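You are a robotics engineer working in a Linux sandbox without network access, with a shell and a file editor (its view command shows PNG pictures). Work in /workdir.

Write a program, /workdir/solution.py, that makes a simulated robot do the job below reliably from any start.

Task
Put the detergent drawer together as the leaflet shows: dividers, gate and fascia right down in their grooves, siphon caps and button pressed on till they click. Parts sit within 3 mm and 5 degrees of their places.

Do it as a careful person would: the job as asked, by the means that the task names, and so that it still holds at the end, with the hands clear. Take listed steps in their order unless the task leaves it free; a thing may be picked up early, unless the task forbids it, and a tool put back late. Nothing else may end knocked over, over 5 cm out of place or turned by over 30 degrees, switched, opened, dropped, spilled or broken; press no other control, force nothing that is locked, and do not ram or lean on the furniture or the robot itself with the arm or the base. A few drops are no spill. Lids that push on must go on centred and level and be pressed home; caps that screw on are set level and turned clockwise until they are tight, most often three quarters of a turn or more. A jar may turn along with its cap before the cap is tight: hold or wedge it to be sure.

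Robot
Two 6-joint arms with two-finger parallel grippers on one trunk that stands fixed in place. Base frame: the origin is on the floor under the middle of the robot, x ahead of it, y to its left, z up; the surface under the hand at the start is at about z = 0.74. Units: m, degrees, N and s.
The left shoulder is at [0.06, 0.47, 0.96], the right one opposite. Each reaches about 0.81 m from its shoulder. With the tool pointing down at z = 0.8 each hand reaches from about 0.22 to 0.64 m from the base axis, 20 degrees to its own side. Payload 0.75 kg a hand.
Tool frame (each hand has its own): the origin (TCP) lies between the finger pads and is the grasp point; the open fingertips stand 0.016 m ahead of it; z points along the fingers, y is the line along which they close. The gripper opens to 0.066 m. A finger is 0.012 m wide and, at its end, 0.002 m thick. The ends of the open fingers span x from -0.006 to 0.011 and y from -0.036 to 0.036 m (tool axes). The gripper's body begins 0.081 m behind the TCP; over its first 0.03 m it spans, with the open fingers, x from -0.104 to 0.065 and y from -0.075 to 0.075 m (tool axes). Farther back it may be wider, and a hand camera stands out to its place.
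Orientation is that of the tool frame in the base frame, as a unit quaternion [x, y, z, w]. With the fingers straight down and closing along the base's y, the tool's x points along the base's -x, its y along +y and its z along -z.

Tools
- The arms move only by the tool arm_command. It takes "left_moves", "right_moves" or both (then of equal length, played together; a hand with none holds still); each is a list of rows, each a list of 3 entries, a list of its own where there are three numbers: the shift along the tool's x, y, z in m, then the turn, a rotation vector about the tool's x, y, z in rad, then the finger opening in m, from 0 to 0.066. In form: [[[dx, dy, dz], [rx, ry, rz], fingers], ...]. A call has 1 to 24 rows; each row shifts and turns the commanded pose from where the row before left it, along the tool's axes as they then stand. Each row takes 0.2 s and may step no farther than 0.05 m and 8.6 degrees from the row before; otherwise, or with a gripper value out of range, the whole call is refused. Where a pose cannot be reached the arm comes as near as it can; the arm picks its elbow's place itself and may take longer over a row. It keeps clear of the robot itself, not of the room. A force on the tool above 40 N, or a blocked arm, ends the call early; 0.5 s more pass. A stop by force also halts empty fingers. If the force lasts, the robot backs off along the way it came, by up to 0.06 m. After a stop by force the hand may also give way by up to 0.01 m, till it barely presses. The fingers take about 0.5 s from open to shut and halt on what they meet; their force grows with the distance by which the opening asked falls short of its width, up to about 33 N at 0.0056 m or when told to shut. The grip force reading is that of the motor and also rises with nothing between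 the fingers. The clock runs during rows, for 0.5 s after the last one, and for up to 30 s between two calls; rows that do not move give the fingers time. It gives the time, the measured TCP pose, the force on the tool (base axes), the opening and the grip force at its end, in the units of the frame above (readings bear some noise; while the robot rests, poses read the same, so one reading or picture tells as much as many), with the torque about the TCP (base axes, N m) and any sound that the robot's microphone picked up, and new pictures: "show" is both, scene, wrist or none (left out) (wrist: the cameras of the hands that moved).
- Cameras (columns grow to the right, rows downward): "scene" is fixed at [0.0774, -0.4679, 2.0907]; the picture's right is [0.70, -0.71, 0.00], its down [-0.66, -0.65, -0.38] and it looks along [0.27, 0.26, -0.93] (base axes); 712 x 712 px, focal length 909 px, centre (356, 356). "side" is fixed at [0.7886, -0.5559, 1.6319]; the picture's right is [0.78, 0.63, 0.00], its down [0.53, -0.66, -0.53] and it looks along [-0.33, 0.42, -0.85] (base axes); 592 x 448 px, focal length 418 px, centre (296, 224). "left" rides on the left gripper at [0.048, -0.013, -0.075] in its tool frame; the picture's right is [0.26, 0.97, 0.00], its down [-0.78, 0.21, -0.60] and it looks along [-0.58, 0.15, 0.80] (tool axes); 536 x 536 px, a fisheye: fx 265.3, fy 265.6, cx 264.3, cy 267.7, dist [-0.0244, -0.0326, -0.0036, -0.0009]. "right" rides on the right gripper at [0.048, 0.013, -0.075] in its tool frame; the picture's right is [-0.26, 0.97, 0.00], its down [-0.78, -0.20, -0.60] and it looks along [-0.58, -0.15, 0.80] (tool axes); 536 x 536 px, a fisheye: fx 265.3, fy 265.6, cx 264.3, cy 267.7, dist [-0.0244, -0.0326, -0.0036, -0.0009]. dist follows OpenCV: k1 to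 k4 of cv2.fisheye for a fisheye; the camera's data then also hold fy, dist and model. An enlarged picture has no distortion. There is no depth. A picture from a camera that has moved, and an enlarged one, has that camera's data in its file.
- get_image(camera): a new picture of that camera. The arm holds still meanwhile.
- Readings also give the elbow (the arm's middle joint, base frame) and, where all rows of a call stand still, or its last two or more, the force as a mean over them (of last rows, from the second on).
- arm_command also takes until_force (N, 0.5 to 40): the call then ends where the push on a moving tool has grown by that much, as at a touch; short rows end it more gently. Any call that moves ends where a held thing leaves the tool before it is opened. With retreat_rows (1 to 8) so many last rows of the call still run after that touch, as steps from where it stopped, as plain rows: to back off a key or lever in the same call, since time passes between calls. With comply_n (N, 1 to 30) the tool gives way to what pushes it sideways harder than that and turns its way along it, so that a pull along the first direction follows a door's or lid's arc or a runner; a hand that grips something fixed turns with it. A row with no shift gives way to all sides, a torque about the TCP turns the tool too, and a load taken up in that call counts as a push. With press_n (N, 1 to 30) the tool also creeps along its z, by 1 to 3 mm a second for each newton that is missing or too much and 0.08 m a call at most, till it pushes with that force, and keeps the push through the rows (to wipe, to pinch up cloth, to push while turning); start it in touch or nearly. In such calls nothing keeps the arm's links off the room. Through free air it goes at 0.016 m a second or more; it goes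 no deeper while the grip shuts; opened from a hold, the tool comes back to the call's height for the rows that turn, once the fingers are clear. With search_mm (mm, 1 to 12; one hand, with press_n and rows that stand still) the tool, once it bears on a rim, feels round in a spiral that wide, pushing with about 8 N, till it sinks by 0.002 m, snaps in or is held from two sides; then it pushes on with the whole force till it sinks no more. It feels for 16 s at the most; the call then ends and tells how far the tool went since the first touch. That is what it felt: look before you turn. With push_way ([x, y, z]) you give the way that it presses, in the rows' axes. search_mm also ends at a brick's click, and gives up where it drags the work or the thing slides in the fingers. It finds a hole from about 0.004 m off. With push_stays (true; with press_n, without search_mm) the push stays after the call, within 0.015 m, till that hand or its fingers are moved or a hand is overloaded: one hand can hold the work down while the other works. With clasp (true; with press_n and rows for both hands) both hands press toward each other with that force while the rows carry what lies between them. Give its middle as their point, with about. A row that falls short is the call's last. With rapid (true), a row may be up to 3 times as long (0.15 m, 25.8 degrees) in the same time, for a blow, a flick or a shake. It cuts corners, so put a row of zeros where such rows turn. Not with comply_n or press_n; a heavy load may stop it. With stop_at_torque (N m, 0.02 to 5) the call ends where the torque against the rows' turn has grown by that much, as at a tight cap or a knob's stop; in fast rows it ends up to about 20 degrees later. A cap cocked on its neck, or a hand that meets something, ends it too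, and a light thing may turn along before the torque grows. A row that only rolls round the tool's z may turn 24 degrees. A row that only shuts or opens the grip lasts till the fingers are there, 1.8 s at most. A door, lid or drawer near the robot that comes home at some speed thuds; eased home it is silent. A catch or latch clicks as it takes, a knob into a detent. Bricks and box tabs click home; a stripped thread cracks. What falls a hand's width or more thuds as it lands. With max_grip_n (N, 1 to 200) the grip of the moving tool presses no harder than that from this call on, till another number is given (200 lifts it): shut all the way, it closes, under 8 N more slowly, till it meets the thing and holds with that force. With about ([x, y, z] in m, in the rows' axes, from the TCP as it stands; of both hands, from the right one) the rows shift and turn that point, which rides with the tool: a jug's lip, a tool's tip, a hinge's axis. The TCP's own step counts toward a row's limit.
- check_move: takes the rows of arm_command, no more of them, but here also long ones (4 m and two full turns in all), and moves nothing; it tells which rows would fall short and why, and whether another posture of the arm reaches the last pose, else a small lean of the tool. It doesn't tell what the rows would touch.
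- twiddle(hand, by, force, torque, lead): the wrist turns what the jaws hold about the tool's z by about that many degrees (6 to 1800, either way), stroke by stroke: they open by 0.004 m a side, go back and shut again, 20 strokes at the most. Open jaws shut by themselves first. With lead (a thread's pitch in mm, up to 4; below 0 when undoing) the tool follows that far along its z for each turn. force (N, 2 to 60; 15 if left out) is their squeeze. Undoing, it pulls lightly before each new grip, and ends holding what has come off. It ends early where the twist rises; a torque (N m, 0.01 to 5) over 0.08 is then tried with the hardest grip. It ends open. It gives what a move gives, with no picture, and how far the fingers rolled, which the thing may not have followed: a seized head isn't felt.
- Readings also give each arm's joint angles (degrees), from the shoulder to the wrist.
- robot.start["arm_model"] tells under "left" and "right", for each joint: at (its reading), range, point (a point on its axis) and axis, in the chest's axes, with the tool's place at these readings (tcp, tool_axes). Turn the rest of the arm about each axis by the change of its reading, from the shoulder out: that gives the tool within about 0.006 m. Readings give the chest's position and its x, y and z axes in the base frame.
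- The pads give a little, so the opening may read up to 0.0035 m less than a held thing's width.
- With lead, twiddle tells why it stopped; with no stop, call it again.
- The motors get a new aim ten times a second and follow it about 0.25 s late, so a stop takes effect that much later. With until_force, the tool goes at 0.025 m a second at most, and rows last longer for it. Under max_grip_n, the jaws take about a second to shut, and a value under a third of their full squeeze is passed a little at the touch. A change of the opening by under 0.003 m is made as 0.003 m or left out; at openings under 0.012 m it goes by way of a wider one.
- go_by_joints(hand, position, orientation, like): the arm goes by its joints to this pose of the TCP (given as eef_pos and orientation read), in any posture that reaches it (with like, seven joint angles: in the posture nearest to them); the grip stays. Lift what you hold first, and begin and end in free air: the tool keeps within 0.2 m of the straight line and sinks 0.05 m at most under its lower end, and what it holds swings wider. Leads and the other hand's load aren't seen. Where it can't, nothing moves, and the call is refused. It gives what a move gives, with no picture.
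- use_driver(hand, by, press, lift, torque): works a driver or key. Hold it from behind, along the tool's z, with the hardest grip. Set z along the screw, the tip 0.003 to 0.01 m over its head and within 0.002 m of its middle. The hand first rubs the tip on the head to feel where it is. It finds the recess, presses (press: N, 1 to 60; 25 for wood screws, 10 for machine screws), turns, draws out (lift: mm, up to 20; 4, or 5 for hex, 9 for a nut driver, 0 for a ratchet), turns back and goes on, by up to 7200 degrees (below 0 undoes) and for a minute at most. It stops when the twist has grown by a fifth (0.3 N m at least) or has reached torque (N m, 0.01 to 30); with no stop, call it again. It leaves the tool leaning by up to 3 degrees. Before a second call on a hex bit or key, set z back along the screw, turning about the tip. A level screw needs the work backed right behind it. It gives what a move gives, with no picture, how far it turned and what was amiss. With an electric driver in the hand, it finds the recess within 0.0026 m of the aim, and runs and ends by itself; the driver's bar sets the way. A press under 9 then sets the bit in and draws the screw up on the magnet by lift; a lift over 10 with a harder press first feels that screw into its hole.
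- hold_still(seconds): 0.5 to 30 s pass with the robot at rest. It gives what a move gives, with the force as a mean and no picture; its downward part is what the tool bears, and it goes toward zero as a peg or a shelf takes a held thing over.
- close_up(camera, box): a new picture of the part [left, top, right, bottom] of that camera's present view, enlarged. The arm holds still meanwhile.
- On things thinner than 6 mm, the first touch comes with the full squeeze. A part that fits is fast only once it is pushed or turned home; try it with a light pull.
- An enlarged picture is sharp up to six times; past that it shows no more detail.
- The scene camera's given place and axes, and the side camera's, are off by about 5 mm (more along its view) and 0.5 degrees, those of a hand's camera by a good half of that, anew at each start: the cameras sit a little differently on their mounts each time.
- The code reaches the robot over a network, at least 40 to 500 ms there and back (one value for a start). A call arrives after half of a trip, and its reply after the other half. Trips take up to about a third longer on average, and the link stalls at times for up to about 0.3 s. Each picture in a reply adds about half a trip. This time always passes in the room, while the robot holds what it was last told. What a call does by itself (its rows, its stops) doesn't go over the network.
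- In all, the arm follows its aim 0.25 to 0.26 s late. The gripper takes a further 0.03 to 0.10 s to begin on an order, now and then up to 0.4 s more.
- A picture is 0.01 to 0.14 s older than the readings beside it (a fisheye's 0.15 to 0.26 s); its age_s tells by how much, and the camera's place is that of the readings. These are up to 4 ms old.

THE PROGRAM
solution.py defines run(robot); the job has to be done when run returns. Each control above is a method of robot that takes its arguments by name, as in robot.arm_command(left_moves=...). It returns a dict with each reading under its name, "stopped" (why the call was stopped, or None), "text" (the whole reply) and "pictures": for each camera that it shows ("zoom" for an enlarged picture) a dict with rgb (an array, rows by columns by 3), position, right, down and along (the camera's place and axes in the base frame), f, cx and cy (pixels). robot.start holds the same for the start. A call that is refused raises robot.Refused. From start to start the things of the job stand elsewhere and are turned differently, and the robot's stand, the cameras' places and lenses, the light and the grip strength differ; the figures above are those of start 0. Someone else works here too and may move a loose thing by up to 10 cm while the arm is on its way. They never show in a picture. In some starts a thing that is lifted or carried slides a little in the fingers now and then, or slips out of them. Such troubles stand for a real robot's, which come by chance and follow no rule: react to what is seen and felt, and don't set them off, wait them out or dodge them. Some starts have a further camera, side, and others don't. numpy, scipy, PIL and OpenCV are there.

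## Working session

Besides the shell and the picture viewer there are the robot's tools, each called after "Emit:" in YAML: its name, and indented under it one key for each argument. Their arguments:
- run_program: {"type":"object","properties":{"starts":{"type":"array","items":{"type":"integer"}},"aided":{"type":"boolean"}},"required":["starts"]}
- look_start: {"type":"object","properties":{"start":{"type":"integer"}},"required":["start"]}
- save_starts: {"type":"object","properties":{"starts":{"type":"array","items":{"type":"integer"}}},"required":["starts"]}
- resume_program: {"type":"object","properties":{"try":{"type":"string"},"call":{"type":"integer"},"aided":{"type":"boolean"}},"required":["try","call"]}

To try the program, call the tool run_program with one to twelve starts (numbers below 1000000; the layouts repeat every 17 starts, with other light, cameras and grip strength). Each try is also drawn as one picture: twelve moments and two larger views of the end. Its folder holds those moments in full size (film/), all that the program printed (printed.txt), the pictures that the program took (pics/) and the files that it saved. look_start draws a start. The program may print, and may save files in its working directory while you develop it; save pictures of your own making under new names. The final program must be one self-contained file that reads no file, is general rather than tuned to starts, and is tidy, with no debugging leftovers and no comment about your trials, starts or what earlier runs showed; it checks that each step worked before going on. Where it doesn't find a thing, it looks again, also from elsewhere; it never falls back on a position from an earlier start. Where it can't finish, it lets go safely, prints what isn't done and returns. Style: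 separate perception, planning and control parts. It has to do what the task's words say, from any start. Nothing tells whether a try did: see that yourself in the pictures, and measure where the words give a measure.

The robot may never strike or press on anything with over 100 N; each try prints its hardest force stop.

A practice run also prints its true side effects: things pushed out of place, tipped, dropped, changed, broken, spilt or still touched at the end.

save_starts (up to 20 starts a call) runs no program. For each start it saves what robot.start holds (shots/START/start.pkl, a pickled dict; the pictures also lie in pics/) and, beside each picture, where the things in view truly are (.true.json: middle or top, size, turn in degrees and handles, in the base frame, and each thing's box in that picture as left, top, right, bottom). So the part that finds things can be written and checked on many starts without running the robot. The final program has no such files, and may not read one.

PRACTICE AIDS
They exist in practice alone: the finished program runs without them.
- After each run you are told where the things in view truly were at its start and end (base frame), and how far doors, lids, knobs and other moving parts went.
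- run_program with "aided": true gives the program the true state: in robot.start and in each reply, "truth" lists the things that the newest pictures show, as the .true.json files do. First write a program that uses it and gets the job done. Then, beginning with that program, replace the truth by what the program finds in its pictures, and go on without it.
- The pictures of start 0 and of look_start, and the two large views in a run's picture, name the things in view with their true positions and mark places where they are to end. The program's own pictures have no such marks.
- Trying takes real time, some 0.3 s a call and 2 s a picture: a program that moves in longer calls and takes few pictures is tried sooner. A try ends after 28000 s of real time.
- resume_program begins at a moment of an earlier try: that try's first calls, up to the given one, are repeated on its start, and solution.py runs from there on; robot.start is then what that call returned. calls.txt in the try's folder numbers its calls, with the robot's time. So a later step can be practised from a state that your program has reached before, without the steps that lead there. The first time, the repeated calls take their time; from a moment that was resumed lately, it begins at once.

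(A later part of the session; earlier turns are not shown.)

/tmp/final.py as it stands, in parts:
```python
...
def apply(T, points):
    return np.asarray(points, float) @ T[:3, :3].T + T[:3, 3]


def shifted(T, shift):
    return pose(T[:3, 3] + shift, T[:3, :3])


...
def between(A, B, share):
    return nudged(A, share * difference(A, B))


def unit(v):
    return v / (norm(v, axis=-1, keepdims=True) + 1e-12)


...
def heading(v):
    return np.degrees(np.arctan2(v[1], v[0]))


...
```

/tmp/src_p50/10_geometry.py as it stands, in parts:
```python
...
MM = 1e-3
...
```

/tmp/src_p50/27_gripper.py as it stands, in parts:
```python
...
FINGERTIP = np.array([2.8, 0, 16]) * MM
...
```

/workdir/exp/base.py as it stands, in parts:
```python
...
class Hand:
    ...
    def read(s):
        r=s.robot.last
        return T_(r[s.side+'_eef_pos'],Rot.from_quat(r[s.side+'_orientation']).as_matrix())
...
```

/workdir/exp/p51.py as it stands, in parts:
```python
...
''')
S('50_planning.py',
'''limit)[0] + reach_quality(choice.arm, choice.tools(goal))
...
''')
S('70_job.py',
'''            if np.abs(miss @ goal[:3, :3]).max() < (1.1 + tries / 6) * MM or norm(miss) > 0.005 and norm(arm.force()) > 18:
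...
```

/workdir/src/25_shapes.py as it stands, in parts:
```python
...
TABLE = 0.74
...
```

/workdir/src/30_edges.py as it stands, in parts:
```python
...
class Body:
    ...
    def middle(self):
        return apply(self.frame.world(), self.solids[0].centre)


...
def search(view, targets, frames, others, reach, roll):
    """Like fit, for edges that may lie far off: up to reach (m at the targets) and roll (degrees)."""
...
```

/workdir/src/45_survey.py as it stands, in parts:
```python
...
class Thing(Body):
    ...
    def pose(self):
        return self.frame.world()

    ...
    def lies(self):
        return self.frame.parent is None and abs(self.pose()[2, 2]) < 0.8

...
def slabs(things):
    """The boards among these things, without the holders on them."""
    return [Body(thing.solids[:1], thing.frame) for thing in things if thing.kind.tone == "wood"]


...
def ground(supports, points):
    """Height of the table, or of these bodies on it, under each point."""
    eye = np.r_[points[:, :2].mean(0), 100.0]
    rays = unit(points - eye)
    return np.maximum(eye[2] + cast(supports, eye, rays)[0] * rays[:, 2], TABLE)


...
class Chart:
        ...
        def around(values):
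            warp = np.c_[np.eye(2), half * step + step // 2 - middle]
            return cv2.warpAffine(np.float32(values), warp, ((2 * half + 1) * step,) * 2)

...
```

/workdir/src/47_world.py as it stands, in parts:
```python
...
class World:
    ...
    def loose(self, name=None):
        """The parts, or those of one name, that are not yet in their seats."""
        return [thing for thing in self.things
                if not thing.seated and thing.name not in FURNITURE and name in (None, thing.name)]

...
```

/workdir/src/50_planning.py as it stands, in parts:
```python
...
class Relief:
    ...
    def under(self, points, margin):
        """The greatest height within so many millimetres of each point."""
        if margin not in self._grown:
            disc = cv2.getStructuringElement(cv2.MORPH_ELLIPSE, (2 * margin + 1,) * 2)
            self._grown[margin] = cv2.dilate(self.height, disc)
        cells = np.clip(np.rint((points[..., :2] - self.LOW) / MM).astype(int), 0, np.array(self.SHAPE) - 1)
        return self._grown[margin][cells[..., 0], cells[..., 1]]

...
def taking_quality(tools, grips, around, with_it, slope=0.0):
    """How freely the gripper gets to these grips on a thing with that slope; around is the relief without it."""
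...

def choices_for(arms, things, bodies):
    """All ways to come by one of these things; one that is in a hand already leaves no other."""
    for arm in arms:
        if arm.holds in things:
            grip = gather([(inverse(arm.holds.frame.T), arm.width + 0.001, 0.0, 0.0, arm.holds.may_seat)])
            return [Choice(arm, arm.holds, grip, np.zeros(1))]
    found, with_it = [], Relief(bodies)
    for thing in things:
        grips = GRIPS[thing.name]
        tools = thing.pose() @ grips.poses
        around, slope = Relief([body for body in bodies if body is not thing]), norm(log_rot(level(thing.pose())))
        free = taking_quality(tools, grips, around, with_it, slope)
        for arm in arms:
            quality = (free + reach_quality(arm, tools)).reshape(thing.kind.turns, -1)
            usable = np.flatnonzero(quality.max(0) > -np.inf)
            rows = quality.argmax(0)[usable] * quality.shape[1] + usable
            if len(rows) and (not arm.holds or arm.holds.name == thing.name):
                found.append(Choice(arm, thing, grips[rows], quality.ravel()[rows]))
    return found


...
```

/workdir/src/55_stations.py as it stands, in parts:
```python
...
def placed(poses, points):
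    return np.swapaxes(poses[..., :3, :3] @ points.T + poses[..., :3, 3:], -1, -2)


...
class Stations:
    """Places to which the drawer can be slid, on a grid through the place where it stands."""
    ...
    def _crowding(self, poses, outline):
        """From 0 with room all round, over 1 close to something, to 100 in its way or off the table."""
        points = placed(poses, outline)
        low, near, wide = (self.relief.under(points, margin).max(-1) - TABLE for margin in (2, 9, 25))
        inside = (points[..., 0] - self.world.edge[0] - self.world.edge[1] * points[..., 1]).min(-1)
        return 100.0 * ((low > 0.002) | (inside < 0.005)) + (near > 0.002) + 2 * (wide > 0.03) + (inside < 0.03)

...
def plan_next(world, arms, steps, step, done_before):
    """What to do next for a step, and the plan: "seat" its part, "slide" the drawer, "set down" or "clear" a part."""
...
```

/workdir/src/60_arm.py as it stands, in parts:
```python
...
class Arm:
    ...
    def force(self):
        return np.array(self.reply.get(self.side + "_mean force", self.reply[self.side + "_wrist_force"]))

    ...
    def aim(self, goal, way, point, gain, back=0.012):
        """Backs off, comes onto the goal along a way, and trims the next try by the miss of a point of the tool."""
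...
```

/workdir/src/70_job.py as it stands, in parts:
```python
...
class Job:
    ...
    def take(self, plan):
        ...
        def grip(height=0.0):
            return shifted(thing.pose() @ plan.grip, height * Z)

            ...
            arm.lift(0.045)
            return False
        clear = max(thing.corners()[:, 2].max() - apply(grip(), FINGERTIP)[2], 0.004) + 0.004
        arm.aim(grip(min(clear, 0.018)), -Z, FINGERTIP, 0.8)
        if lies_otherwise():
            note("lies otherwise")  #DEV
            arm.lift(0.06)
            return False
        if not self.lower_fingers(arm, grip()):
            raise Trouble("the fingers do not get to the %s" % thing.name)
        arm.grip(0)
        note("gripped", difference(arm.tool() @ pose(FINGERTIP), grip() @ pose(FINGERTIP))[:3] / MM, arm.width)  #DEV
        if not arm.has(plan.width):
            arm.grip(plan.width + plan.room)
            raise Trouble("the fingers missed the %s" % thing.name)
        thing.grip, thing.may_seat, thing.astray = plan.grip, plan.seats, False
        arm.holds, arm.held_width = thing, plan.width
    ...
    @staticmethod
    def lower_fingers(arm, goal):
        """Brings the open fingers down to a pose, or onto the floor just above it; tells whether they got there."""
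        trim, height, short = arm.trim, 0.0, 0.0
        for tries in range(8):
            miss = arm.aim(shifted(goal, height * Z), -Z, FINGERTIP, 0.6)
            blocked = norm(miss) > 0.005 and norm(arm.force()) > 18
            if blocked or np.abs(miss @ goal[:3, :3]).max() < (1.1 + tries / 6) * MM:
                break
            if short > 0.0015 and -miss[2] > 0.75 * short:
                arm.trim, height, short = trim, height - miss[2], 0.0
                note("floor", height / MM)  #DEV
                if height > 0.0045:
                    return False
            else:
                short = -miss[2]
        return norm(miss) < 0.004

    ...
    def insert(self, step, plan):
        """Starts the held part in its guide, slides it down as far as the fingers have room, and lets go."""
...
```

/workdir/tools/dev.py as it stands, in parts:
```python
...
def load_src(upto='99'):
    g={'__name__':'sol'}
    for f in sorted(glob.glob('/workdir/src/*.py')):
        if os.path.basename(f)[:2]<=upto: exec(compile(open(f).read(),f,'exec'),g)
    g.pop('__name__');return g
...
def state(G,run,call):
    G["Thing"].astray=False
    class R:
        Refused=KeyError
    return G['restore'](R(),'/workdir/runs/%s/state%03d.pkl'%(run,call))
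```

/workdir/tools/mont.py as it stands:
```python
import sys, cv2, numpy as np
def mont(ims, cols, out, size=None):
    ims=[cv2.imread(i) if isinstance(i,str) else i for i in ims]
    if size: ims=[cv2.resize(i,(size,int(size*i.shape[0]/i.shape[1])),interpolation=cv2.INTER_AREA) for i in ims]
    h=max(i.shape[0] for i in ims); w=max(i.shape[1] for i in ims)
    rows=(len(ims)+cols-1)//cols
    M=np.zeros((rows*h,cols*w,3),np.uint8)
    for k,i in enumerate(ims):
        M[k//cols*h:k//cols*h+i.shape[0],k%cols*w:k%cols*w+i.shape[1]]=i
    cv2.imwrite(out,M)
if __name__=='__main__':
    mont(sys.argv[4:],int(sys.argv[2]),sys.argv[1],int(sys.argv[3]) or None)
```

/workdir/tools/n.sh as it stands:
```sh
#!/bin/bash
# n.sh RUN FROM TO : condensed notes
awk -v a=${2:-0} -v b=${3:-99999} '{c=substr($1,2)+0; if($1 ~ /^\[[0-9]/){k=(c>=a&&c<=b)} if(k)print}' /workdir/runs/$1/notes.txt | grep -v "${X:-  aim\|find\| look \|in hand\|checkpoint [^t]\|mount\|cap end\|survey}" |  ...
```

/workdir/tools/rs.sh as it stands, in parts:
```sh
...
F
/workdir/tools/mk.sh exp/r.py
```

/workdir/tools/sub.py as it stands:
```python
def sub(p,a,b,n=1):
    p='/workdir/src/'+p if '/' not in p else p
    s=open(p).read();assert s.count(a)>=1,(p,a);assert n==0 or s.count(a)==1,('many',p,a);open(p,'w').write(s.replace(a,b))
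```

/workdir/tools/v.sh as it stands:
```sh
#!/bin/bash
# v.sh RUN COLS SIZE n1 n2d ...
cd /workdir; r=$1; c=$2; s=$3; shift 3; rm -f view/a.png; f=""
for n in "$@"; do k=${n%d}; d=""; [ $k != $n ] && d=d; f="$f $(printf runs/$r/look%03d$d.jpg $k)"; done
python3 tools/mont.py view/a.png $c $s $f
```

```bash
cd /workdir && sed -n 16,228p src/47_world.py && cat > exp/edge1.py <<'E'
import sys,glob,re;sys.path.insert(0,'tools')
from dev import *
G=load_src();globals().update({k:v for k,v in G.items() if k[:2]!='__'})
out=[]
for run in sorted(glob.glob('runs/0*_start*')):
    try: t=open(run+'/notes.txt').read()
    except: continue
    m=re.search(r'\[(\d+) \d+s\] checkpoint surveyed',t)
    if not m: continue
    try: job,_=state(G,run[5:],int(m.group(1)))
    except Exception as e: continue
    w=job.world
    for c in w.loose('cap'):
        if not c.lies(): out.append((run[5:],'stands',None,None));continue
        side=unit(np.cross(c.pose()[:3,2],Z));ds=np.arange(-0.1,0.1001,0.002)
        pts=c.middle()+ds[:,None]*side;g=ground(slabs(w.things),pts);g0=g[len(ds)//2]
        low=g<g0-0.003
        d=np.abs(ds[low]).min() if low.any() else 0.1
        out.append((run[5:],'board' if g0>TABLE+0.003 else 'table',round(d*1000),round((c.middle()[0]-w.edge[0]-w.edge[1]*c.middle()[1])*1000),round(c.pose()[2,2],2)))
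import collections
print(collections.Counter(o[1] for o in out))
for o in out:
    if o[1]=='board' and o[2]<22: print(o)
E
OMP_NUM_THREADS=1 python3 exp/edge1.py
```

```text
class World:
    """The things on the table, as the fixed cameras and the hands' cameras show them."""

    REGION = np.array(box((0.2, 0.72), (-0.62, 0.48), (TABLE + BOARD,)))

    def __init__(self, robot):
        self.camera = FixedCamera(robot, "scene")
        self.things, self.fixtures, self.edge = [], [], None

    def named(self, name):
        return [thing for thing in self.things if thing.name == name]

    @property
    def drawer(self):
        return self.named("drawer")[0]

    @property
    def boards(self):
        return [thing for thing in self.things if thing.kind.tone == "wood"]

    def loose(self, name=None):
        """The parts, or those of one name, that are not yet in their seats."""
        return [thing for thing in self.things
                if not thing.seated and thing.name not in FURNITURE and name in (None, thing.name)]

    def holder_of(self, thing):
        """The drawer or board that a part is in, or all but touches; or None."""
        for holder in self.named("drawer") + self.boards:
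            points, bounds = apply(inverse(holder.pose()) @ thing.pose(), thing.kind.skin), holder.kind.corners
            if ((points > bounds.min(0) - 0.005) & (points < bounds.max(0) + 0.005)).all(1).any():
                return holder
        return None

    def obstacles(self, but=()):
        return [thing for thing in self.things if not thing.held and thing not in but] + self.fixtures

    def survey(self, parts, zoom=3):
        """Finds the furniture and these loose parts from above, with the arms out of the way."""
        view = self.camera.view(self.REGION, zoom)
        if self.edge is None:
            self._place_camera(view)
        chart = Chart(view)
        self.edge = chart.edge if self.edge is None else self.edge
        found, cloth = self._find_drawer(view, chart), chart.cloth()
        if cloth:
            chart.strike_out(cloth)
        find_all(FURNITURE[1:], view, chart, found, self.things)
        names = [thing.name for thing in found]
        found += [thing for thing in self.things if thing.held or thing.name in FURNITURE and thing.name not in names]
        self._find_loose(view, chart, found, parts)
        if not self.fixtures:
            self.fixtures = [self._side_wall()] + [cloth] * bool(cloth)
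        note("survey", [(t.name, round(t.score, 2)) for t in found])  #DEV

    def _place_camera(self, view):
        """Corrects the fixed camera's pose by the drawer and the boards, which stand flat on the table."""
        chart = Chart(view)
        found = self._find_drawer(view, chart)
        find_all(FURNITURE[1:3], view, chart, found)
        for thing in found:
            thing.loosen(15, 0.02, 0.02, 3)
        fit([view], found, [view.frame] + [thing.frame for thing in found], reach=0.004)

    def _find_drawer(self, view, chart):
        """The drawer, and what is in it."""
        if not self.named("drawer"):
            found = []
            find_all(["drawer"], view, chart, found)
            if not found:
                raise Trouble("the drawer is not to be seen")
            return found
        drawer, parts = self.drawer, self.with_parts(self.drawer)[1:]
        white = chart.maps["white"]
        chart.maps["white"] = np.maximum(white, chart.maps["blue"] * any(part.name == "cover" for part in parts))
        guesses = [shifted(T, Z * (TABLE - T[2, 3])) for T in chart.guesses(drawer.kind, [], 3)]
        guesses += [T @ pose(rotation=rot(Z, 180)) for T in guesses]
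        chart.maps["white"] = white
        drawer.score = best_fit(view, drawer, [drawer.pose()] + guesses, [], 0.012, parts)
        if drawer.score < 0.25:
            raise Trouble("the drawer is not to be seen")
        chart.strike_out(drawer, tones=("white", "grey"))
        for part in parts:
            chart.strike_out(part, 3, ("grey", part.kind.tone))
        return [drawer] + parts

    def search_from(self, arm, parts):
        """Looks for those of these parts that are missing with a hand's camera."""
        region = apply(arm.camera.frame.world(), box((-0.3, 0.3), (-0.3, 0.3), (0.3,)))
        view = self.look(arm, region)[0]
        chart = Chart(view)
        for thing in self.things:
            if thing.kind.tone != "wood":
                chart.strike_out(thing)
        self._find_loose(view, chart, self.things, parts)

    def _find_loose(self, view, chart, known, names):
        """Makes the known things, and those of these names that the view shows beside them, all there is."""
        missing = [name for name in KINDS for _ in range(names.count(name) - [t.name for t in known].count(name))]
        find_all(missing, view, chart, known, self.things)
        self.things = known
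        for thing in known:
            if thing.frame.parent is None:
                thing.square_up()
                if thing.name == "cap" and thing.lies():
                    thing.loosen(1, 1, 0.5, 1)
                    tell_ends(view, thing, fit([view], [thing], [thing.frame], known, 0.001))

    def _side_wall(self):
        """The table ends at a wall on the right: the hands stay near the things on that side."""
        y = min(thing.corners()[:, 1].min() for thing in self.things) / MM - 140
        return Body(solids("other", box((-100, 1000), (y - 200, y), (0, 2000))), Frame(np.eye(4)))

    def look(self, arm, points, detail=None, sought=None, checked=None, doubted=False, aloft=False):
        """Fits the tool and the things in view to the hand's pictures of some points, and of a detail.

        A thing that is sought may have been moved, and if doubted may lie another way round;
        one that is checked may stand off its seat. Aloft, what the hand holds touches nothing else.
        """
        views = [arm.view(region) for region in (points, detail) if region is not None]
        view, tool, doubt = views[0], arm.frame, arm.loosen()
        seen = self._shown_by(view)
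        standing = [thing for thing in seen if not thing.held]
        movable = [thing for thing in seen if thing in (arm.holds, checked) or not (thing.seated or thing.held)]
        for thing in self.things:
            thing.score = 0.0
        if not standing:
            return views
        distance = min(norm(thing.middle() - view.frame.world()[:3, 3]) for thing in standing)
        shift, turn = np.sqrt(np.diag(doubt).reshape(2, 3).max(1))
        reach = 3 * np.hypot(shift, turn * distance)
        if reach > 0.006:
            search(view, standing, [tool], seen, reach, np.degrees(2.5 * turn))
        if sought in standing:
            sought.loosen(15, 0.05, 0.1, 8) if sought.name in FURNITURE else sought.loosen(15, 3, 1, 8)
            search(view, [t for t in self.with_parts(sought) if t in seen], [sought.frame], seen, 0.02, 12)
            if doubted and sought.name not in FURNITURE:
                sought.square_up()
                guesses = [sought.pose()] + rivals(sought, self.things, view.frame.world()[:3, 3])
                best_fit(view, sought, guesses, seen, 0.003)
        for thing in standing:
            if thing.name == "drawer" or thing.name == "long divider" and thing is sought:
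                self._try_lengthwise(view, thing, seen)
        if checked in seen:
            self._try_heights(view, checked, seen)
        if sought and arm.holds in seen:
            self._find_in_hand(views[-1], arm.holds, seen)
            if aloft:
                self._find_slide(views[-1], arm.holds, seen)
        for thing in movable:
            self._loosen(thing, tool, thing is sought or thing is checked)
        outcome = fit(views, seen, [tool] + [thing.frame for thing in movable], (), 0.003, 0.0008)
        for thing in seen:
            thing.score = outcome.score(thing)
            thing.lay_on(self.things, view.frame.world()[:3, 3])
        if max(thing.score for thing in standing) > 0.3:
            arm.calibration.learn(tool.T, outcome.covariance[:6, :6])
        show(views, outcome, arm, seen)  #DEV
        for thing in seen:
            if thing.seated or thing.held and not aloft:
                continue
            if thing.name == "cap":
                tell_ends(views[-1], thing, outcome)
            elif thing.name == "fascia" and thing.pose()[2, 2] > 0.8:
                tell_faces(view, thing, seen)
        return views

    def _shown_by(self, view):
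        return [thing for thing in self.things if thing.name != "leaflet"
                and view.contains(view.project(apply(thing.pose(), thing.kind.skin)), -20).sum() > 4]

    def watch(self, watcher, thing, view):
        """Finds how a part lies between the pads, from its own hand's view and one from the side."""
        side = watcher.view(cube(thing.middle(), max(0.04, 0.8 * thing.kind.radius)))
        pads = thing.frame.parent.T @ pose(PADS)
        seen, T, tried = self._shown_by(side), thing.frame.T, []
        watcher.frame.expect((3, 3, 3, 1, 1, 1))
        backdrop = fit([side], self.with_parts(self.drawer), [watcher.frame], seen, 0.006, 0.0008)
        stride = min(np.degrees(0.005 / thing.kind.radius), 12)
        for turn, across, along in box((0, -1, 1, -2, 2), (0, -5, 5), (0, -5, 5)):
            thing.frame.T = turned(shifted(T, np.array([across, 0, along]) * MM), rot(Y, turn * stride), PADS)
            thing.loosen_about(pads, (3, 0.4, 3, 1, 6, 1))
            merit = fit([side, view], [thing], [thing.frame], self.things, 0.003, 0.0015).merit(thing)
            tried.append((merit - 4 * any((turn, across, along)), thing.frame.T))
        thing.frame.T = max(tried, key=lambda rival: rival[0])[1]
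        thing.loosen_about(pads, FIRM_GRIP)
        outcome = fit([side, view], [thing], [thing.frame], self.things, 0.0015, 0.0008)
        outcome.groups += backdrop.groups  #DEV
        show([side, view], outcome, watcher, seen)  #DEV
        note("watched", difference(pose(PADS), thing.frame.T @ inverse(T) @ pose(PADS)) / MM_DEG, np.sort([m for m, _ in tried])[::-1][:45:4].round())  #DEV

    def hangs(self, holder, view, start, end):
        """Whether a holder has come up, whole or tipping, with a part that the tool drew from a start to an end."""
        T, bounds, rise = holder.pose(), holder.kind.corners, (end - start)[2, 3]
        guesses, tried = [T, end @ inverse(start) @ T], []
        for way in (X, -X, Y, -Y):
            edge = way * (bounds @ way).max()
            lever = (edge - apply(inverse(T), start[:3, 3])) @ way
            guesses += [T @ turned(np.eye(4), exp_rot(np.cross(Z, way) * rise / lever), edge)] if lever > 0.09 else []
        for guess in guesses:
            holder.frame.T = guess
            holder.loosen(8, 0.4, 1, 5) if guess is T else holder.loosen(6, 4, 4, 4)
            search(view, [holder], [holder.frame], self.things, 0.01, 5)
            outcome = fit([view], self.with_parts(holder), [holder.frame], self.things, 0.004)
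            raised = (holder.pose() @ inverse(T) @ start - start)[2, 3] > max(0.4 * rise, 0.005)
            tried.append((outcome.merit(holder) * (outcome.score(holder) > 0.3), raised))
        holder.frame.T = T
        note("hangs", round(rise / MM), np.array(tried).T.ravel().round())  #DEV
        up, down = (max([merit for merit, raised in tried if raised == case], default=0) for case in (True, False))
        return up > 1.2 * down + 5

    def with_parts(self, thing):
        return [other for other in self.things if thing.frame in other.frame.chain()]

Counter({'board': 132, 'table': 46, 'stands': 10})
('038_start55', 'board', 20, 74, np.float64(0.01))
('038_start55', 'board', 18, 118, np.float64(-0.0))
('038_start62', 'board', 4, 75, np.float64(0.06))
('038_start69', 'board', 14, 95, np.float64(0.02))
('039_start86', 'board', 14, 94, np.float64(0.0))
('039_start89', 'board', 18, 108, np.float64(0.03))
('039_start89', 'board', 20, 64, np.float64(0.01))
('039_start96', 'board', 4, 74, np.float64(-0.09))
('045_start103', 'board', 14, 92, np.float64(0.01))
('045_start106', 'board', 20, 66, np.float64(0.01))
('045_start106', 'board', 18, 110, np.float64(-0.01))
('045_start113', 'board', 4, 70, np.float64(-0.15))
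('046_start2', 'board', 2, 103, np.float64(0.05))
('046_start3', 'board', 4, 58, np.float64(0.01))
('046_start5', 'board', 18, 62, np.float64(0.02))
('047_start120', 'board', 14, 96, np.float64(0.02))
('047_start121', 'board', 2, 99, np.float64(-0.29))
('047_start122', 'board', 20, 77, np.float64(-0.01))
('047_start122', 'board', 4, 68, np.float64(-0.05))
('047_start123', 'board', 20, 73, np.float64(-0.01))
('047_start123', 'board', 18, 117, np.float64(0.01))
('047_start124', 'board', 16, 60, np.float64(0.0))
('049_start130', 'board', 4, 75, np.float64(0.02))
('051_start3', 'board', 4, 58, np.float64(0.01))
('053_start137', 'board', 14, 145, np.float64(0.03))
('053_start138', 'board', 2, 99, np.float64(0.08))
('053_start139', 'board', 20, 70, np.float64(0.0))
('053_start139', 'board', 4, 60, np.float64(-0.01))
('053_start140', 'board', 18, 109, np.float64(0.01))
('053_start140', 'board', 20, 65, np.float64(0.02))
('053_start141', 'board', 18, 65, np.float64(0.1))
('055_start147', 'board', 4, 75, np.float64(0.03))
('057_start147', 'board', 4, 75, np.float64(0.03))
('057_start154', 'board', 14, 89, np.float64(0.02))
('057_start156', 'board', 4, 64, np.float64(-0.01))
('057_start156', 'board', 20, 74, np.float64(-0.01))
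('057_start157', 'board', 20, 74, np.float64(-0.01))
('057_start157', 'board', 18, 118, np.float64(-0.0))
('057_start158', 'board', 18, 59, np.float64(0.04))
('062_start164', 'board', 4, 74, np.float64(0.08))
('063_start171', 'board', 14, 97, np.float64(0.05))
('063_start172', 'board', 2, 91, np.float64(0.03))
('063_start173', 'board', 4, 57, np.float64(0.01))
('063_start174', 'board', 20, 65, np.float64(0.0))
('063_start174', 'board', 18, 109, np.float64(-0.0))
```

```bash
cd /workdir && cp -r src /tmp/src_p51 && cat > /tmp/p52.py <<'E'
import sys;sys.path.insert(0,'/workdir/tools')
from sub import sub
sub('70_job.py','''        if not self.lower_fingers(arm, grip()):''','''        if not self.lower_fingers(arm, grip(), afloat=thing.name in ("cap", "button")):''')
sub('70_job.py','''    def lower_fingers(arm, goal):
        """Brings the open fingers down to a pose, or onto the floor just above it; tells whether they got there."""
        trim, height, short = arm.trim, 0.0, 0.0
        for tries in range(8):
            miss = arm.aim(shifted(goal, height * Z), -Z, FINGERTIP, 0.6)
            blocked = norm(miss) > 0.005 and norm(arm.force()) > 18
            if blocked or np.abs(miss @ goal[:3, :3]).max() < (1.1 + tries / 6) * MM:
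                break
            if short > 0.0015 and -miss[2] > 0.75 * short:
                arm.trim, height, short = trim, height - miss[2], 0.0
''','''    def lower_fingers(arm, goal, afloat):
        """Brings the open fingers down to a pose, or onto the floor just above it; tells whether they got there.

        Afloat, they keep off the floor: a finger that rubs on a board as it shuts drags that along.
        """
        trim, height, short, unloaded = arm.trim, afloat * MM, 0.0, arm.force()[2]
        for tries in range(8):
            miss = arm.aim(shifted(goal, height * Z), -Z, FINGERTIP, 0.6)
            blocked = norm(miss) > 0.005 and norm(arm.force()) > 18
            rubs = afloat and arm.force()[2] > unloaded + 2.5 and height < 0.0028
            if blocked or not rubs and np.abs(miss @ goal[:3, :3]).max() < (1.1 + tries / 6) * MM:
                break
            if rubs or short > 0.0015 and -miss[2] > 0.75 * short:
                arm.trim, height, short = trim, height - min(miss[2], 0) + 0.0006 * rubs, 0.0
''')
sub('50_planning.py','''def choices_for(arms, things, bodies):''','''def at_brink(thing, around):
    """Whether a slight jolt would make a lying cap roll off its board; such a one is best taken first."""
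    floor = around.under(thing.middle() + np.outer((0, -0.01, 0.01), np.cross(thing.pose()[:3, 2], Z)), 0)
    return thing.name == "cap" and thing.lies() and floor.min() < floor[0] - 0.004


def choices_for(arms, things, bodies):''')
sub('50_planning.py','''        free = taking_quality(tools, grips, around, with_it, slope)
''','''        free = taking_quality(tools, grips, around, with_it, slope) + 2 * at_brink(thing, around)
''')
E
python3 /tmp/p52.py && cat tools/rs.sh && grep -n "checkpoint" runs/063_start173/notes.txt | head -14; X='  aim\|in hand\|checkpoint [^t]\|mount\|find' W=200 tools/n.sh 063_start168 0 2000 | grep -v "look\|rel\|hangs\|faces\|lengthw" | head -90
```

```text
#!/bin/bash
# rs.sh RUN CALL : build a solution that resumes from a checkpoint
cat > /workdir/exp/r.py <<F
def run(robot):
    Thing.astray=False;robot=Log(robot);J,ex=restore(robot,'/workdir/runs/$1/state$(printf %03d $2).pkl')
    J.arms[0].partner,J.arms[1].partner=J.arms[::-1]
    for a,b in zip(J.steps,leaflet_steps()):
        for k,v in vars(b).items():
            if k not in vars(a) or k=='approaches': setattr(a,k,v)
    ${3:-pass}
    J.carry_on()
F
/workdir/tools/mk.sh exp/r.py
21:[21 18s] checkpoint surveyed
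35:[42 95s] checkpoint hover
58:[58 123s] checkpoint released
61:[59 123s] checkpoint done long divider
96:[101 228s] checkpoint hover
119:[116 253s] checkpoint released
122:[117 253s] checkpoint done short divider
138:[139 304s] checkpoint hover
160:[154 330s] checkpoint released
174:[171 366s] checkpoint done short divider
189:[191 418s] checkpoint hover
244:[233 495s] checkpoint released
248:[234 495s] checkpoint done gate
271:[266 568s] checkpoint hover
[20 19s] survey [('drawer', (0.72)), ('divider board', (0.61)), ('siphon board', (0.59)), ('leaflet', (0.68)), ('cover', (0.78)), ('gate', (0.6)), ('cap', (0.75)), ('cap', (0.7)), ('button', (0.56)), 
[20 19s] next long divider -1.1 -1.1 best -1.0
[24 60s] cap end 0 0.3 0.31 0.36 0.0 0.0
[24 60s] take long divider right -1.06 lean 7.0 [15.86 0. 42.31] 0.003 0.013
[31 74s] gripped [-0.36 1.27 -1.38] 0.001
[37 79s] cap end 0 0.22 0.36 0.56 0.01 0.01
[40 91s] try 1 [111.5 0. 0. ] False
[46 100s] down 0.000
[51 110s] off seat long divider 0.5 [ 0.22 -0.09 0.33] 0.808
[51 110s] next short divider -6.4 -6.4 best -1.3
[51 110s] station [ 0.42 -0.06] 8 -1.5 -1.5
[54 130s] slide to [ 0.42 -0.06] 8.452 5
[54 130s] take drawer right -11.99 lean 0.0 [-113.5 -30.8 46. ] 0.003 0.013
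[62 145s] gripped [-0.52 0.62 -1.3 ] 0.002
[67 154s] slid to [ 0.42 -0.07] 7.759
[67 154s] next short divider -1.5 -1.5 best -1.3
[72 175s] take short divider left -1.85 lean 23.0 [-5.27 0. 40.4 ] 0.003 0.013
[79 188s] gripped [-0.83 0.87 -0.65] 0.001
[89 209s] try 1 [ 0. -26.5 0. ] False
[97 223s] down 0.000
[102 233s] off seat short divider 0.47 [-0.04 0.01 1.39] 1.413
[102 233s] next short divider -3.1 -3.1 best -1.9
[106 249s] take short divider left -3.51 lean 30.0 [-5.92 0. 39.66] 0.003 0.013
[114 264s] gripped [-3.25 1.09 0.61] 0.001
[123 284s] try 1 [ 0. -26.5 0. ] False
[135 304s] down 0.000
[140 314s] off seat short divider 0.66 [0.06 0.04 2.06] 2.095
[145 332s] off seat short divider 0.59 [-0.01 0.01 0.95] 0.980
[151 346s] pressed 6 12.0 [ 2.18 1.72 -6.58] [-0.23 -0.4 7.15] proud 0.6
[155 350s] off seat short divider 0.57 [-0.02 0.05 1.59] 1.649
[155 350s] next gate -4.1 -4.1 best -1.8
[159 366s] take gate left -4.52 lean 45.0 [ 6.93 -0. 44.97] 0.003 0.013
[169 385s] gripped [ 0.38 0.04 -0.45] 0.002
[179 410s] try 1 [ 0. 26.5 0. ] False
[187 423s] cap end 0 0.27 0.38 0.51 0.02 0.02
[189 425s] cap end 0 0.26 0.38 0.53 0.02 0.04
[189 425s] down 0.000
[191 430s] cap end 40 0.84 0.56 0.52 0.03 0.04
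[194 434s] cap end 40 0.79 0.53 0.42 0.03 0.06
[194 434s] off seat gate 0.36 [ 0.09 0.09 -1.7 ] -1.684
[194 434s] next cap -4.4 -4.7 best -3.4
[203 461s] cap end 0 0.26 0.62 0.55 0.48 0.54
[206 464s] cap end 0 0.4 0.47 0.49 0.31 0.84
[206 464s] take cap right -4.28 lean 44.0 [ 5.8 0. 38.76] 0.016 0.013
[214 480s] gripped [-0.76 -0.4 0.11] 0.015
[224 497s] try 1 [0. 0. 0.] False
[235 513s] down 0.009
[240 518s] TROUBLE the drawer is not where it was
[240 518s] checkpoint trouble
[254 538s] survey [('drawer', (0.73)), ('gate', (0.44)), ('long divider', (0.45)), ('short divider', (0.29)), ('short divider', (0.31)), ('divider board', (0.75)), ('siphon board', (0.67)), ('leaflet'
[254 538s] next cap -2.4 -2.7 best -1.7
[261 570s] watched [ 0.26 0.05 -0.49 -0.28 -0.31 -0.39] [ 35. 32. 20. 15. 9. 7. 6. 4. 1. -0. -2. -12.]
[261 570s] try 2 [0. 0. 0.] True
[265 578s] watched [ 0.18 0. -0.33 -0.6 -0.26 -0.5 ] [ 47. 42. 27. 18. 13. 9. 8. 3. 2. -2. -5. -12.]
[274 594s] watched [ 0.08 -0. -0.15 -0.43 -0.12 -0.48] [ 51. 47. 30. 20. 17. 15. 9. 6. 5. 3. -6. -11.]
[278 599s] watched [ 0.4 0.05 -0.77 -0.42 -0.75 -0.41] [ 40. 37. 24. 19. 16. 13. 11. 7. 5. 2. -4. -11.]
[282 605s] watched [ 0.11 0.01 -0.16 -0.46 -0. -0.55] [ 39. 33. 18. 15. 13. 12. 9. 9. 6. 4. -3. -13.]
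[282 605s] down 0.011
[290 626s] off seat cap 0.62 [ 0.08 -0.27 1.37] 1.460
[293 634s] off seat cap 0.28 [-0.09 -0.09 1.25] 1.286
[298 646s] SOUND ['heard: snap']
[298 646s] pressed 9 6.0 [ 2.75 2.79 -5.44] [-1.19 -2.12 9.06] proud 0.1
[302 651s] off seat cap 0.29 [ 0.03 -0.05 0.29] 0.317
[302 651s] next cap -14.8 -17.5 best -12.9
[309 676s] cap end 40 0.9 0.62 0.5 1.0 1.0
[309 676s] take cap right -1.0 lean 0.0 [11. 0. 26.2] 0.016 0.013
[317 692s] gripped [ 0.09 1.03 -1.55] 0.015
[323 698s] set down at [ 0.46 -0.21 0.75] [1. 0. 0.]
[332 716s] next cap -11.1 -inf best -3.7
[332 716s] station [ 0.48 -0.09] 167 -4.0 -3.7
[336 733s] slide to [ 0.48 -0.09] 167.082 26
[336 733s] take drawer right -3.6 lean 0.0 [-72.2 56.5 46. ] 0.003 0.013
[344 749s] gripped [-0.45 0.05 -1.16] 0.002
[352 773s] slid to [ 0.49 -0.09] 166.512
[352 773s] next cap -3.7 -4.0 best -3.7
[358 793s] TROUBLE the cap is not where it was
[358 793s] checkpoint trouble
[369 806s] survey [('drawer', (0.76)), ('gate', 0.0), ('long divider', 0.0), ('short divider', 0.0), ('short divider', 0.0), ('cap', 0.0), ('divider board', (0.75)), ('siphon board', (0.67)), ('leafle
[369 806s] next cap -6.8 -8.5 best -6.7
[377 839s] cap end 40 0.56 0.58 0.45 1.0 -1.0
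[377 839s] take cap right -7.44 lean 31.0 [ 8.13 0. 36.92] 0.016 0.013
[386 859s] floor 1.772
[388 862s] gripped [-0.96 -0.39 1.26] 0.015
[395 878s] try 1 [0. 0. 0.] False
[404 890s] down 0.009
[410 899s] off seat cap 0.67 [-0.18 -0.1 1.41] 1.440
[414 910s] off seat cap 0.32 [ 0.1 -0.26 1.4 ] 1.444
[419 922s] SOUND ['heard: snap']
[419 922s] pressed 9 0.0 [ 1.34 2.09 -4.51] [-0.13 0.15 10.4 ] proud 0.8
[423 927s] off seat cap 0.35 [ 0.11 -0.18 0.43] 0.468
```

```bash
cd /workdir && X='  aim\|in hand\|checkpoint [^t]\|mount' W=200 tools/n.sh 063_start168 317 377 | grep -v "rel\|hangs\|faces\|lengthw"; X='  aim\|in hand\|checkpoint [^t]\|mount\|find' W=200 tools/n.sh 063_start168 423 2000 | grep -v "look\|rel\|hangs\|faces\|lengthw"
```

```text
[317 692s] gripped [ 0.09 1.03 -1.55] 0.015
[323 698s] look 86 [ 1.24 0.17 -0.6 -0.7 0.17 -0.16] drawe:0.58 sipho:0.67 cap:0.77
[323 698s] set down at [ 0.46 -0.21 0.75] [1. 0. 0.]
[326 705s] look 87 [ 0.84 -0.11 -1.05 0.28 -0.05 -0.02] drawe:0.45 gate:0.46 long :0.48 divid:0.42 sipho:0.85 cap:0.63 fasci:0.39
[332 716s] look 88 [ 0.44 -0.38 -0.49 -0.11 0.09 0.12] drawe:0.48 gate:0.50 long :0.53 divid:0.50 sipho:0.85 cap:0.67 fasci:0.50
[332 716s] next cap -11.1 -inf best -3.7
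[332 716s] station [ 0.48 -0.09] 167 -4.0 -3.7
[336 733s] look 89 [-1.1 0.24 0.45 0.08 0.23 -0.05] drawe:0.70 long :0.44 short:0.68 short:0.41 divid:0.55 sipho:0.79
[336 733s] slide to [ 0.48 -0.09] 167.082 26
[336 733s] take drawer right -3.6 lean 0.0 [-72.2 56.5 46. ] 0.003 0.013
[339 739s] look 90 [ 0.25 -0.08 0.38 -0.02 -0.05 -0.15] drawe:0.78 long :0.43 short:0.51 divid:0.65 cap:0.64
[341 742s] look 91 [ 0.16 -0.28 0.06 0.05 0.08 -0. ] drawe:0.81 long :0.47 short:0.50 short:0.68 divid:0.71 cap:0.58
[344 749s] gripped [-0.45 0.05 -1.16] 0.002
[352 773s] look 92 [ 0.04 -0.46 -0.56 -0. -0.02 0.15] drawe:0.80 long :0.46 short:0.57 short:0.54 divid:0.69 cap:0.63
[352 773s] slid to [ 0.49 -0.09] 166.512
[352 773s] next cap -3.7 -4.0 best -3.7
[357 793s] look 93 [ 0.45 0.96 -0.64 -0.02 -0.17 -0.14] drawe:0.55 long :0.45 short:0.76 short:0.65 sipho:0.56 cap:0.59 cover:0.77 cap:0.01
[358 793s] look 94 [ 0.24 -0.01 0.2 0.01 0.02 -0.02] drawe:0.86 sipho:0.59 cap:0.01
[358 793s] TROUBLE the cap is not where it was
[358 793s] checkpoint trouble
[369 806s] find siphon board 0.67 [ 0.44 -0.4 0.75] [0. 0. 1.]
[369 806s] find divider board 0.75 [0.48 0.16 0.75] [-0. -0. 1.]
[369 806s] find leaflet 0.7 [ 0.74 -0.15 0.87] [ 0. -0.01 1. ]
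[369 806s] find cover 0.8 [ 0.47 -0.44 0.76] [-0. -0. 1.]
[369 806s] find cap 0.68 [ 0.58 -0.23 0.75] [-1. -0.03 0.01]
[369 806s] find button 0.57 [ 0.35 -0.49 0.76] [-1. -0.01 0.02]
[369 806s] find fascia 0.81 [0.48 0.32 0.75] [-0.98 -0. -0.19]
[369 806s] survey [('drawer', (0.76)), ('gate', 0.0), ('long divider', 0.0), ('short divider', 0.0), ('short divider', 0.0), ('cap', 0.0), ('divider board', (0.75)), ('siphon board', (0.67)), ('leafle
[369 806s] next cap -6.8 -8.5 best -6.7
[373 833s] look 95 [ 0.31 -0.25 -2.02 -0.23 -0.34 -0.22] drawe:0.78 long :0.46 short:0.68 cap:0.68 sipho:0.77 cap:0.68
[374 833s] look 96 [ 0.32 0.13 0.02 -0.05 -0.09 -0.14] drawe:0.55 sipho:0.64 cap:0.80
[377 839s] look 97 [-1.36 -0.71 -1.05 -0.08 0.48 0.11] drawe:0.74 long :0.37 short:0.14 sipho:0.51 cover:0.01 cap:0.65
[377 839s] cap end 40 0.56 0.58 0.45 1.0 -1.0
[377 839s] take cap right -7.44 lean 31.0 [ 8.13 0. 36.92] 0.016 0.013
[423 927s] off seat cap 0.35 [ 0.11 -0.18 0.43] 0.468
[423 927s] next cover -1.9 -1.9 best -1.9
[428 947s] take cover right -1.92 lean 30.0 [-8.17 0. 24.56] 0.005 0.013
[438 965s] gripped [-0.66 -0.76 -0.46] 0.004
[446 984s] STOPPED right stopped in row 19 (right hand): the held thing left the tool; the commanded pose is now the measured one [-1.9 -2.4 0.5] []
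[446 984s] TROUBLE the right arm was stopped: stopped in row 19 (right hand): the held thing left the tool; the commanded pose is now the measured one
[446 984s] checkpoint trouble
[458 993s] survey [('drawer', (0.72)), ('gate', 0.0), ('long divider', 0.0), ('short divider', 0.0), ('short divider', 0.0), ('cap', 0.0), ('cap', 0.0), ('divider board', (0.75)), ('siphon board', (0.
[461 1013s] off seat cover 0.09 [0.62 1.04 0.91] 1.489
[461 1013s] next cover -2.2 -7.2 best -2.0
[461 1013s] station [ 0.47 -0.05] 176 -2.6 -2.2
[464 1025s] slide to [ 0.47 -0.05] 176.465 4
[464 1025s] take drawer right -2.4 lean 0.0 [113.5 25.2 46. ] 0.003 0.013
[472 1041s] gripped [-0.29 0.16 -0.36] 0.002
[477 1049s] slid to [ 0.48 -0.05] 175.308
[477 1049s] next cover -2.2 -2.9 best -2.0
[480 1059s] take cover right -2.18 lean 15.0 [ 5.68 0. 26.38] 0.005 0.013
[488 1075s] gripped [-1.98 -0.22 0.9 ] 0.004
[493 1084s] try 1 [60. 0. 0.] False
[499 1094s] down 0.000
[504 1103s] off seat cover 0.71 [ 1.03 -0.31 1.02] 2.558
[508 1113s] off seat cover 0.75 [ 0.15 -0.69 -0.13] 0.016
[512 1123s] pressed 6 6.0 [ 1.55 1.35 -3.45] [-0.29 0.01 8.35] proud 0.5
[516 1128s] off seat cover 0.73 [ 0.34 -0.36 0.03] 0.147
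[516 1128s] next button -3.3 -3.5 best -3.2
[522 1147s] take button right -4.49 lean 30.0 [-8.56 0. 28.17] 0.022 0.013
[530 1169s] gripped [ 0.46 -1.51 0.7 ] 0.021
[541 1192s] try 1 [0. 0. 0.] False
[555 1214s] down 0.002
[563 1225s] off seat button 0.5 [-0.09 -0.14 2.39] 2.446
[567 1236s] off seat button 0.69 [-0.08 0.1 1.69] 1.720
[572 1248s] SOUND ['heard: snap']
[572 1248s] pressed 9 6.0 [ 1.62 2.07 -5.96] [-0.54 -0.91 9.25] proud 0.4
[576 1252s] off seat button 0.64 [-0.22 0.24 1.29] 1.348
[576 1252s] next fascia None -inf best -inf
[581 1279s] take fascia left -6.6 lean 56.0 [-21.83 58.5 27.8 ] 0.033 0.013
[588 1293s] gripped [-0.88 -1.83 0.36] 0.032
[594 1298s] set down at [0.47 0.32 0.74] [0. 0. 1.]
[604 1322s] next fascia None -inf best -1.4
[604 1322s] station [ 0.46 -0.09] 6 -2.3 -2.3
[609 1343s] slide to [ 0.46 -0.09] 6.230 18
[609 1343s] take drawer right -2.98 lean 15.0 [-70.22 56.5 45. ] 0.003 0.013
[616 1357s] gripped [ 0.7 -0.99 -0.21] 0.002
[623 1375s] slid to [ 0.46 -0.09] 6.659
[623 1375s] next fascia -2.3 -2.3 best -1.4
[627 1390s] take fascia left -2.65 lean 31.0 [-6. 6.92 68.39] 0.012 0.013
[634 1402s] gripped [-0. -0.11 -0.63] 0.011
[635 1405s] STOPPED left stopped in row 7 (left hand): the held thing left the tool; the commanded pose is now the measured one [-4. 1.5 -0.3] []
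[635 1405s] TROUBLE the left arm was stopped: stopped in row 7 (left hand): the held thing left the tool; the commanded pose is now the measured one
[635 1405s] checkpoint trouble
[648 1417s] survey [('drawer', (0.64)), ('gate', 0.0), ('long divider', 0.0), ('short divider', 0.0), ('short divider', 0.0), ('cap', 0.0), ('cap', 0.0), ('cover', 0.0), ('button', 0.0), ('divider boa
[648 1417s] next fascia -4.0 -4.0 best -1.8
[651 1435s] take fascia left -4.03 lean 30.0 [-6. 6.92 68.39] 0.012 0.013
[658 1447s] gripped [ 0.45 -0.95 -1.14] 0.011
[665 1459s] try 1 [ 0. 63. 0.] False
[678 1481s] down 0.000
[684 1493s] off seat fascia 0.66 [-0.09 -0.28 1.09] 1.516
[695 1508s] survey [('drawer', (0.64)), ('gate', (0.65)), ('long divider', (0.43)), ('short divider', (0.22)), ('short divider', 0.0), ('cap', 0.0), ('cap', 0.0), ('cover', (0.67)), ('button', 0.0), (
```

```bash
cd /workdir && tools/v.sh 063_start168 3 450 87 88 89 92 93 95; ls runs/063_start168/film; python3 - <<'E'
import sys;sys.path.insert(0,'/workdir/tools')
from dev import *
for n in (87,88,89,90,92,93,95):
    d=pickle.load(open('/workdir/runs/063_start168/look%03d.pkl'%n,'rb'))
    print(n,[(t[0],t[1][:3,3].round(3),t[1][:3,2].round(2) if t[0]=='cap' else round(np.degrees(np.arctan2(t[1][1,0],t[1][0,0])))) for t in d['things'] if t[0] in('cap','drawer') and not t[3]])
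E
```

```text
00_0s.png
01_64s.png
02_134s.png
03_191s.png
04_279s.png
05_391s.png
06_600s.png
07_807s.png
08_994s.png
09_1166s.png
10_1417s.png
11_1512s.png
87 [('drawer', array([ 0.425, -0.065,  0.74 ]), 7), ('cap', array([ 0.464, -0.207,  0.779]), array([ 0.39, -0.92,  0.  ]))]
88 [('drawer', array([ 0.425, -0.064,  0.74 ]), 7), ('cap', array([ 0.465, -0.203,  0.748]), array([ 0.37, -0.93, -0.02]))]
89 [('drawer', array([ 0.426, -0.065,  0.74 ]), 8), ('cap', array([ 0.465, -0.203,  0.748]), array([ 0.37, -0.93, -0.02]))]
90 [('drawer', array([ 0.426, -0.066,  0.74 ]), 8), ('cap', array([ 0.465, -0.203,  0.748]), array([ 0.37, -0.93, -0.02]))]
92 [('drawer', array([ 0.486, -0.094,  0.74 ]), 167), ('cap', array([ 0.465, -0.203,  0.748]), array([ 0.37, -0.93, -0.02]))]
93 [('drawer', array([ 0.487, -0.094,  0.74 ]), 167), ('cap', array([ 0.45 , -0.208,  0.748]), array([ 0.32, -0.95, -0.02]))]
95 [('drawer', array([ 0.486, -0.095,  0.74 ]), 167), ('cap', array([ 0.574, -0.212,  0.748]), array([ 0.25, -0.97, -0.  ]))]
```

View /workdir/view/a.png

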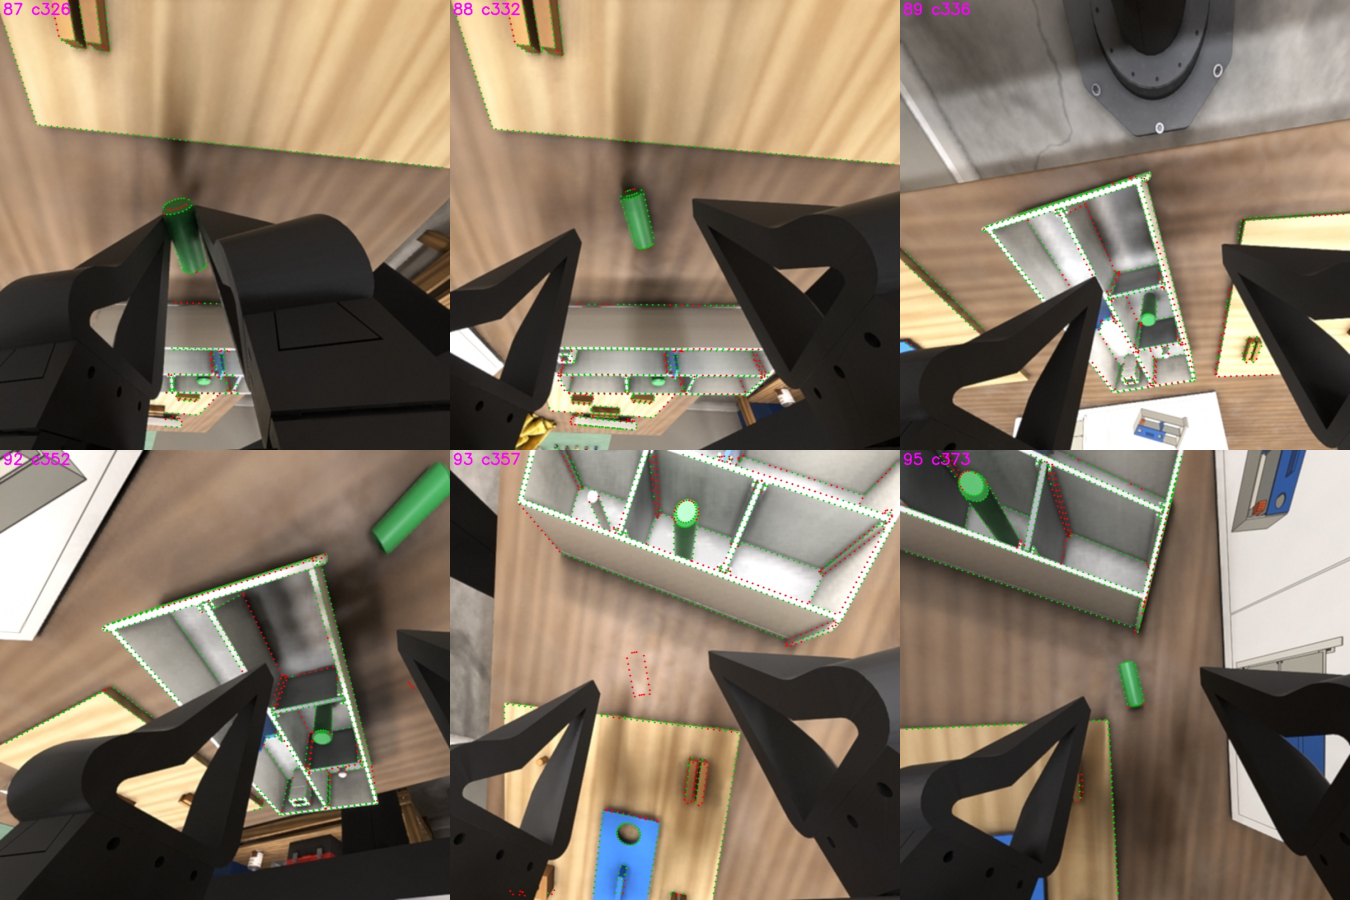

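```bash
cd /workdir && cat > exp/slide1.py <<'E'
import sys;sys.path.insert(0,'tools')
from dev import *
G=load_src();globals().update({k:v for k,v in G.items() if k[:2]!='__'})
job,_=state(G,'063_start168',302);w=job.world
d=pickle.load(open('runs/063_start168/look088.pkl','rb'))
cap=w.loose('cap')[0];cap.frame.T=[t[1] for t in d['things'] if t[0]=='cap' and not t[3]][0]
step=[s for s in job.steps if not s.done][0]
what,plan=plan_next(w,job.arms,job.steps,step,['set down'])
print(what,plan.quality)
st=Stations(w)
way=np.array(plan.way)
fine=np.array([between(a,b,s) for a,b in zip(way,way[1:]) for s in (0,.25,.5,.75)])
loc=placed(np.linalg.inv(fine),apply(cap.pose(),cap.kind.skin))
dist=norm(np.maximum(np.abs(loc[...,:2])-st.outline[:,:2].max(0),0),axis=-1).min(1)
for T,c,k in zip(way,st._crowding(way,st.outline),range(99)): print(T[:2,3],round(heading(T[:3,0])),c,(dist[4*k:4*k+4]*1000).round())
E
OMP_NUM_THREADS=1 python3 exp/slide1.py
```

```text
slide -3.7131531906127924
[ 0.43 -0.07] 7 1.0 [76. 76. 75. 75.]
[ 0.44 -0.07] 10 1.0 [74. 73. 71. 69.]
[ 0.45 -0.07] 17 0.0 [67. 64. 61. 56.]
[ 0.46 -0.08] 27 0.0 [52. 48. 43. 39.]
[ 0.46 -0.08] 37 0.0 [34. 30. 26. 22.]
[ 0.45 -0.09] 47 0.0 [18. 16. 14. 12.]
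[ 0.44 -0.1 ] 57 0.0 [10. 10.  9.  9.]
[ 0.43 -0.1 ] 67 1.0 [8. 8. 7. 7.]
[ 0.41 -0.1 ] 77 1.0 [6. 4. 2. 0.]
[ 0.4  -0.09] 87 101.0 [0. 0. 0. 2.]
[ 0.41 -0.08] 95 1.0 [5. 6. 7. 8.]
[ 0.43 -0.08] 97 0.0 [9. 8. 8. 7.]
[ 0.44 -0.08] 97 1.0 [7. 7. 6. 6.]
[ 0.46 -0.08] 97 1.0 [5. 5. 4. 4.]
[ 0.47 -0.08] 97 1.0 [3. 3. 3. 2.]
[ 0.49 -0.08] 95 1.0 [2. 3. 3. 3.]
[ 0.5  -0.08] 90 1.0 [4. 4. 5. 5.]
[ 0.52 -0.08] 87 1.0 [6. 5. 5. 5.]
[ 0.53 -0.08] 90 1.0 [ 4.  3. 10. 17.]
[ 0.55 -0.08] 97 0.0 [24. 29. 34. 38.]
[ 0.55 -0.09] 107 0.0 [44. 47. 49. 50.]
[ 0.55 -0.1 ] 117 0.0 [50. 49. 49. 48.]
[ 0.53 -0.1 ] 127 0.0 [47. 46. 45. 44.]
[ 0.52 -0.1 ] 137 0.0 [43. 42. 41. 41.]
[ 0.5 -0.1] 147 0.0 [40. 40. 40. 40.]
[ 0.49 -0.1 ] 157 0.0 [40. 40. 41. 41.]
[ 0.49 -0.1 ] 167 0.0 []
```

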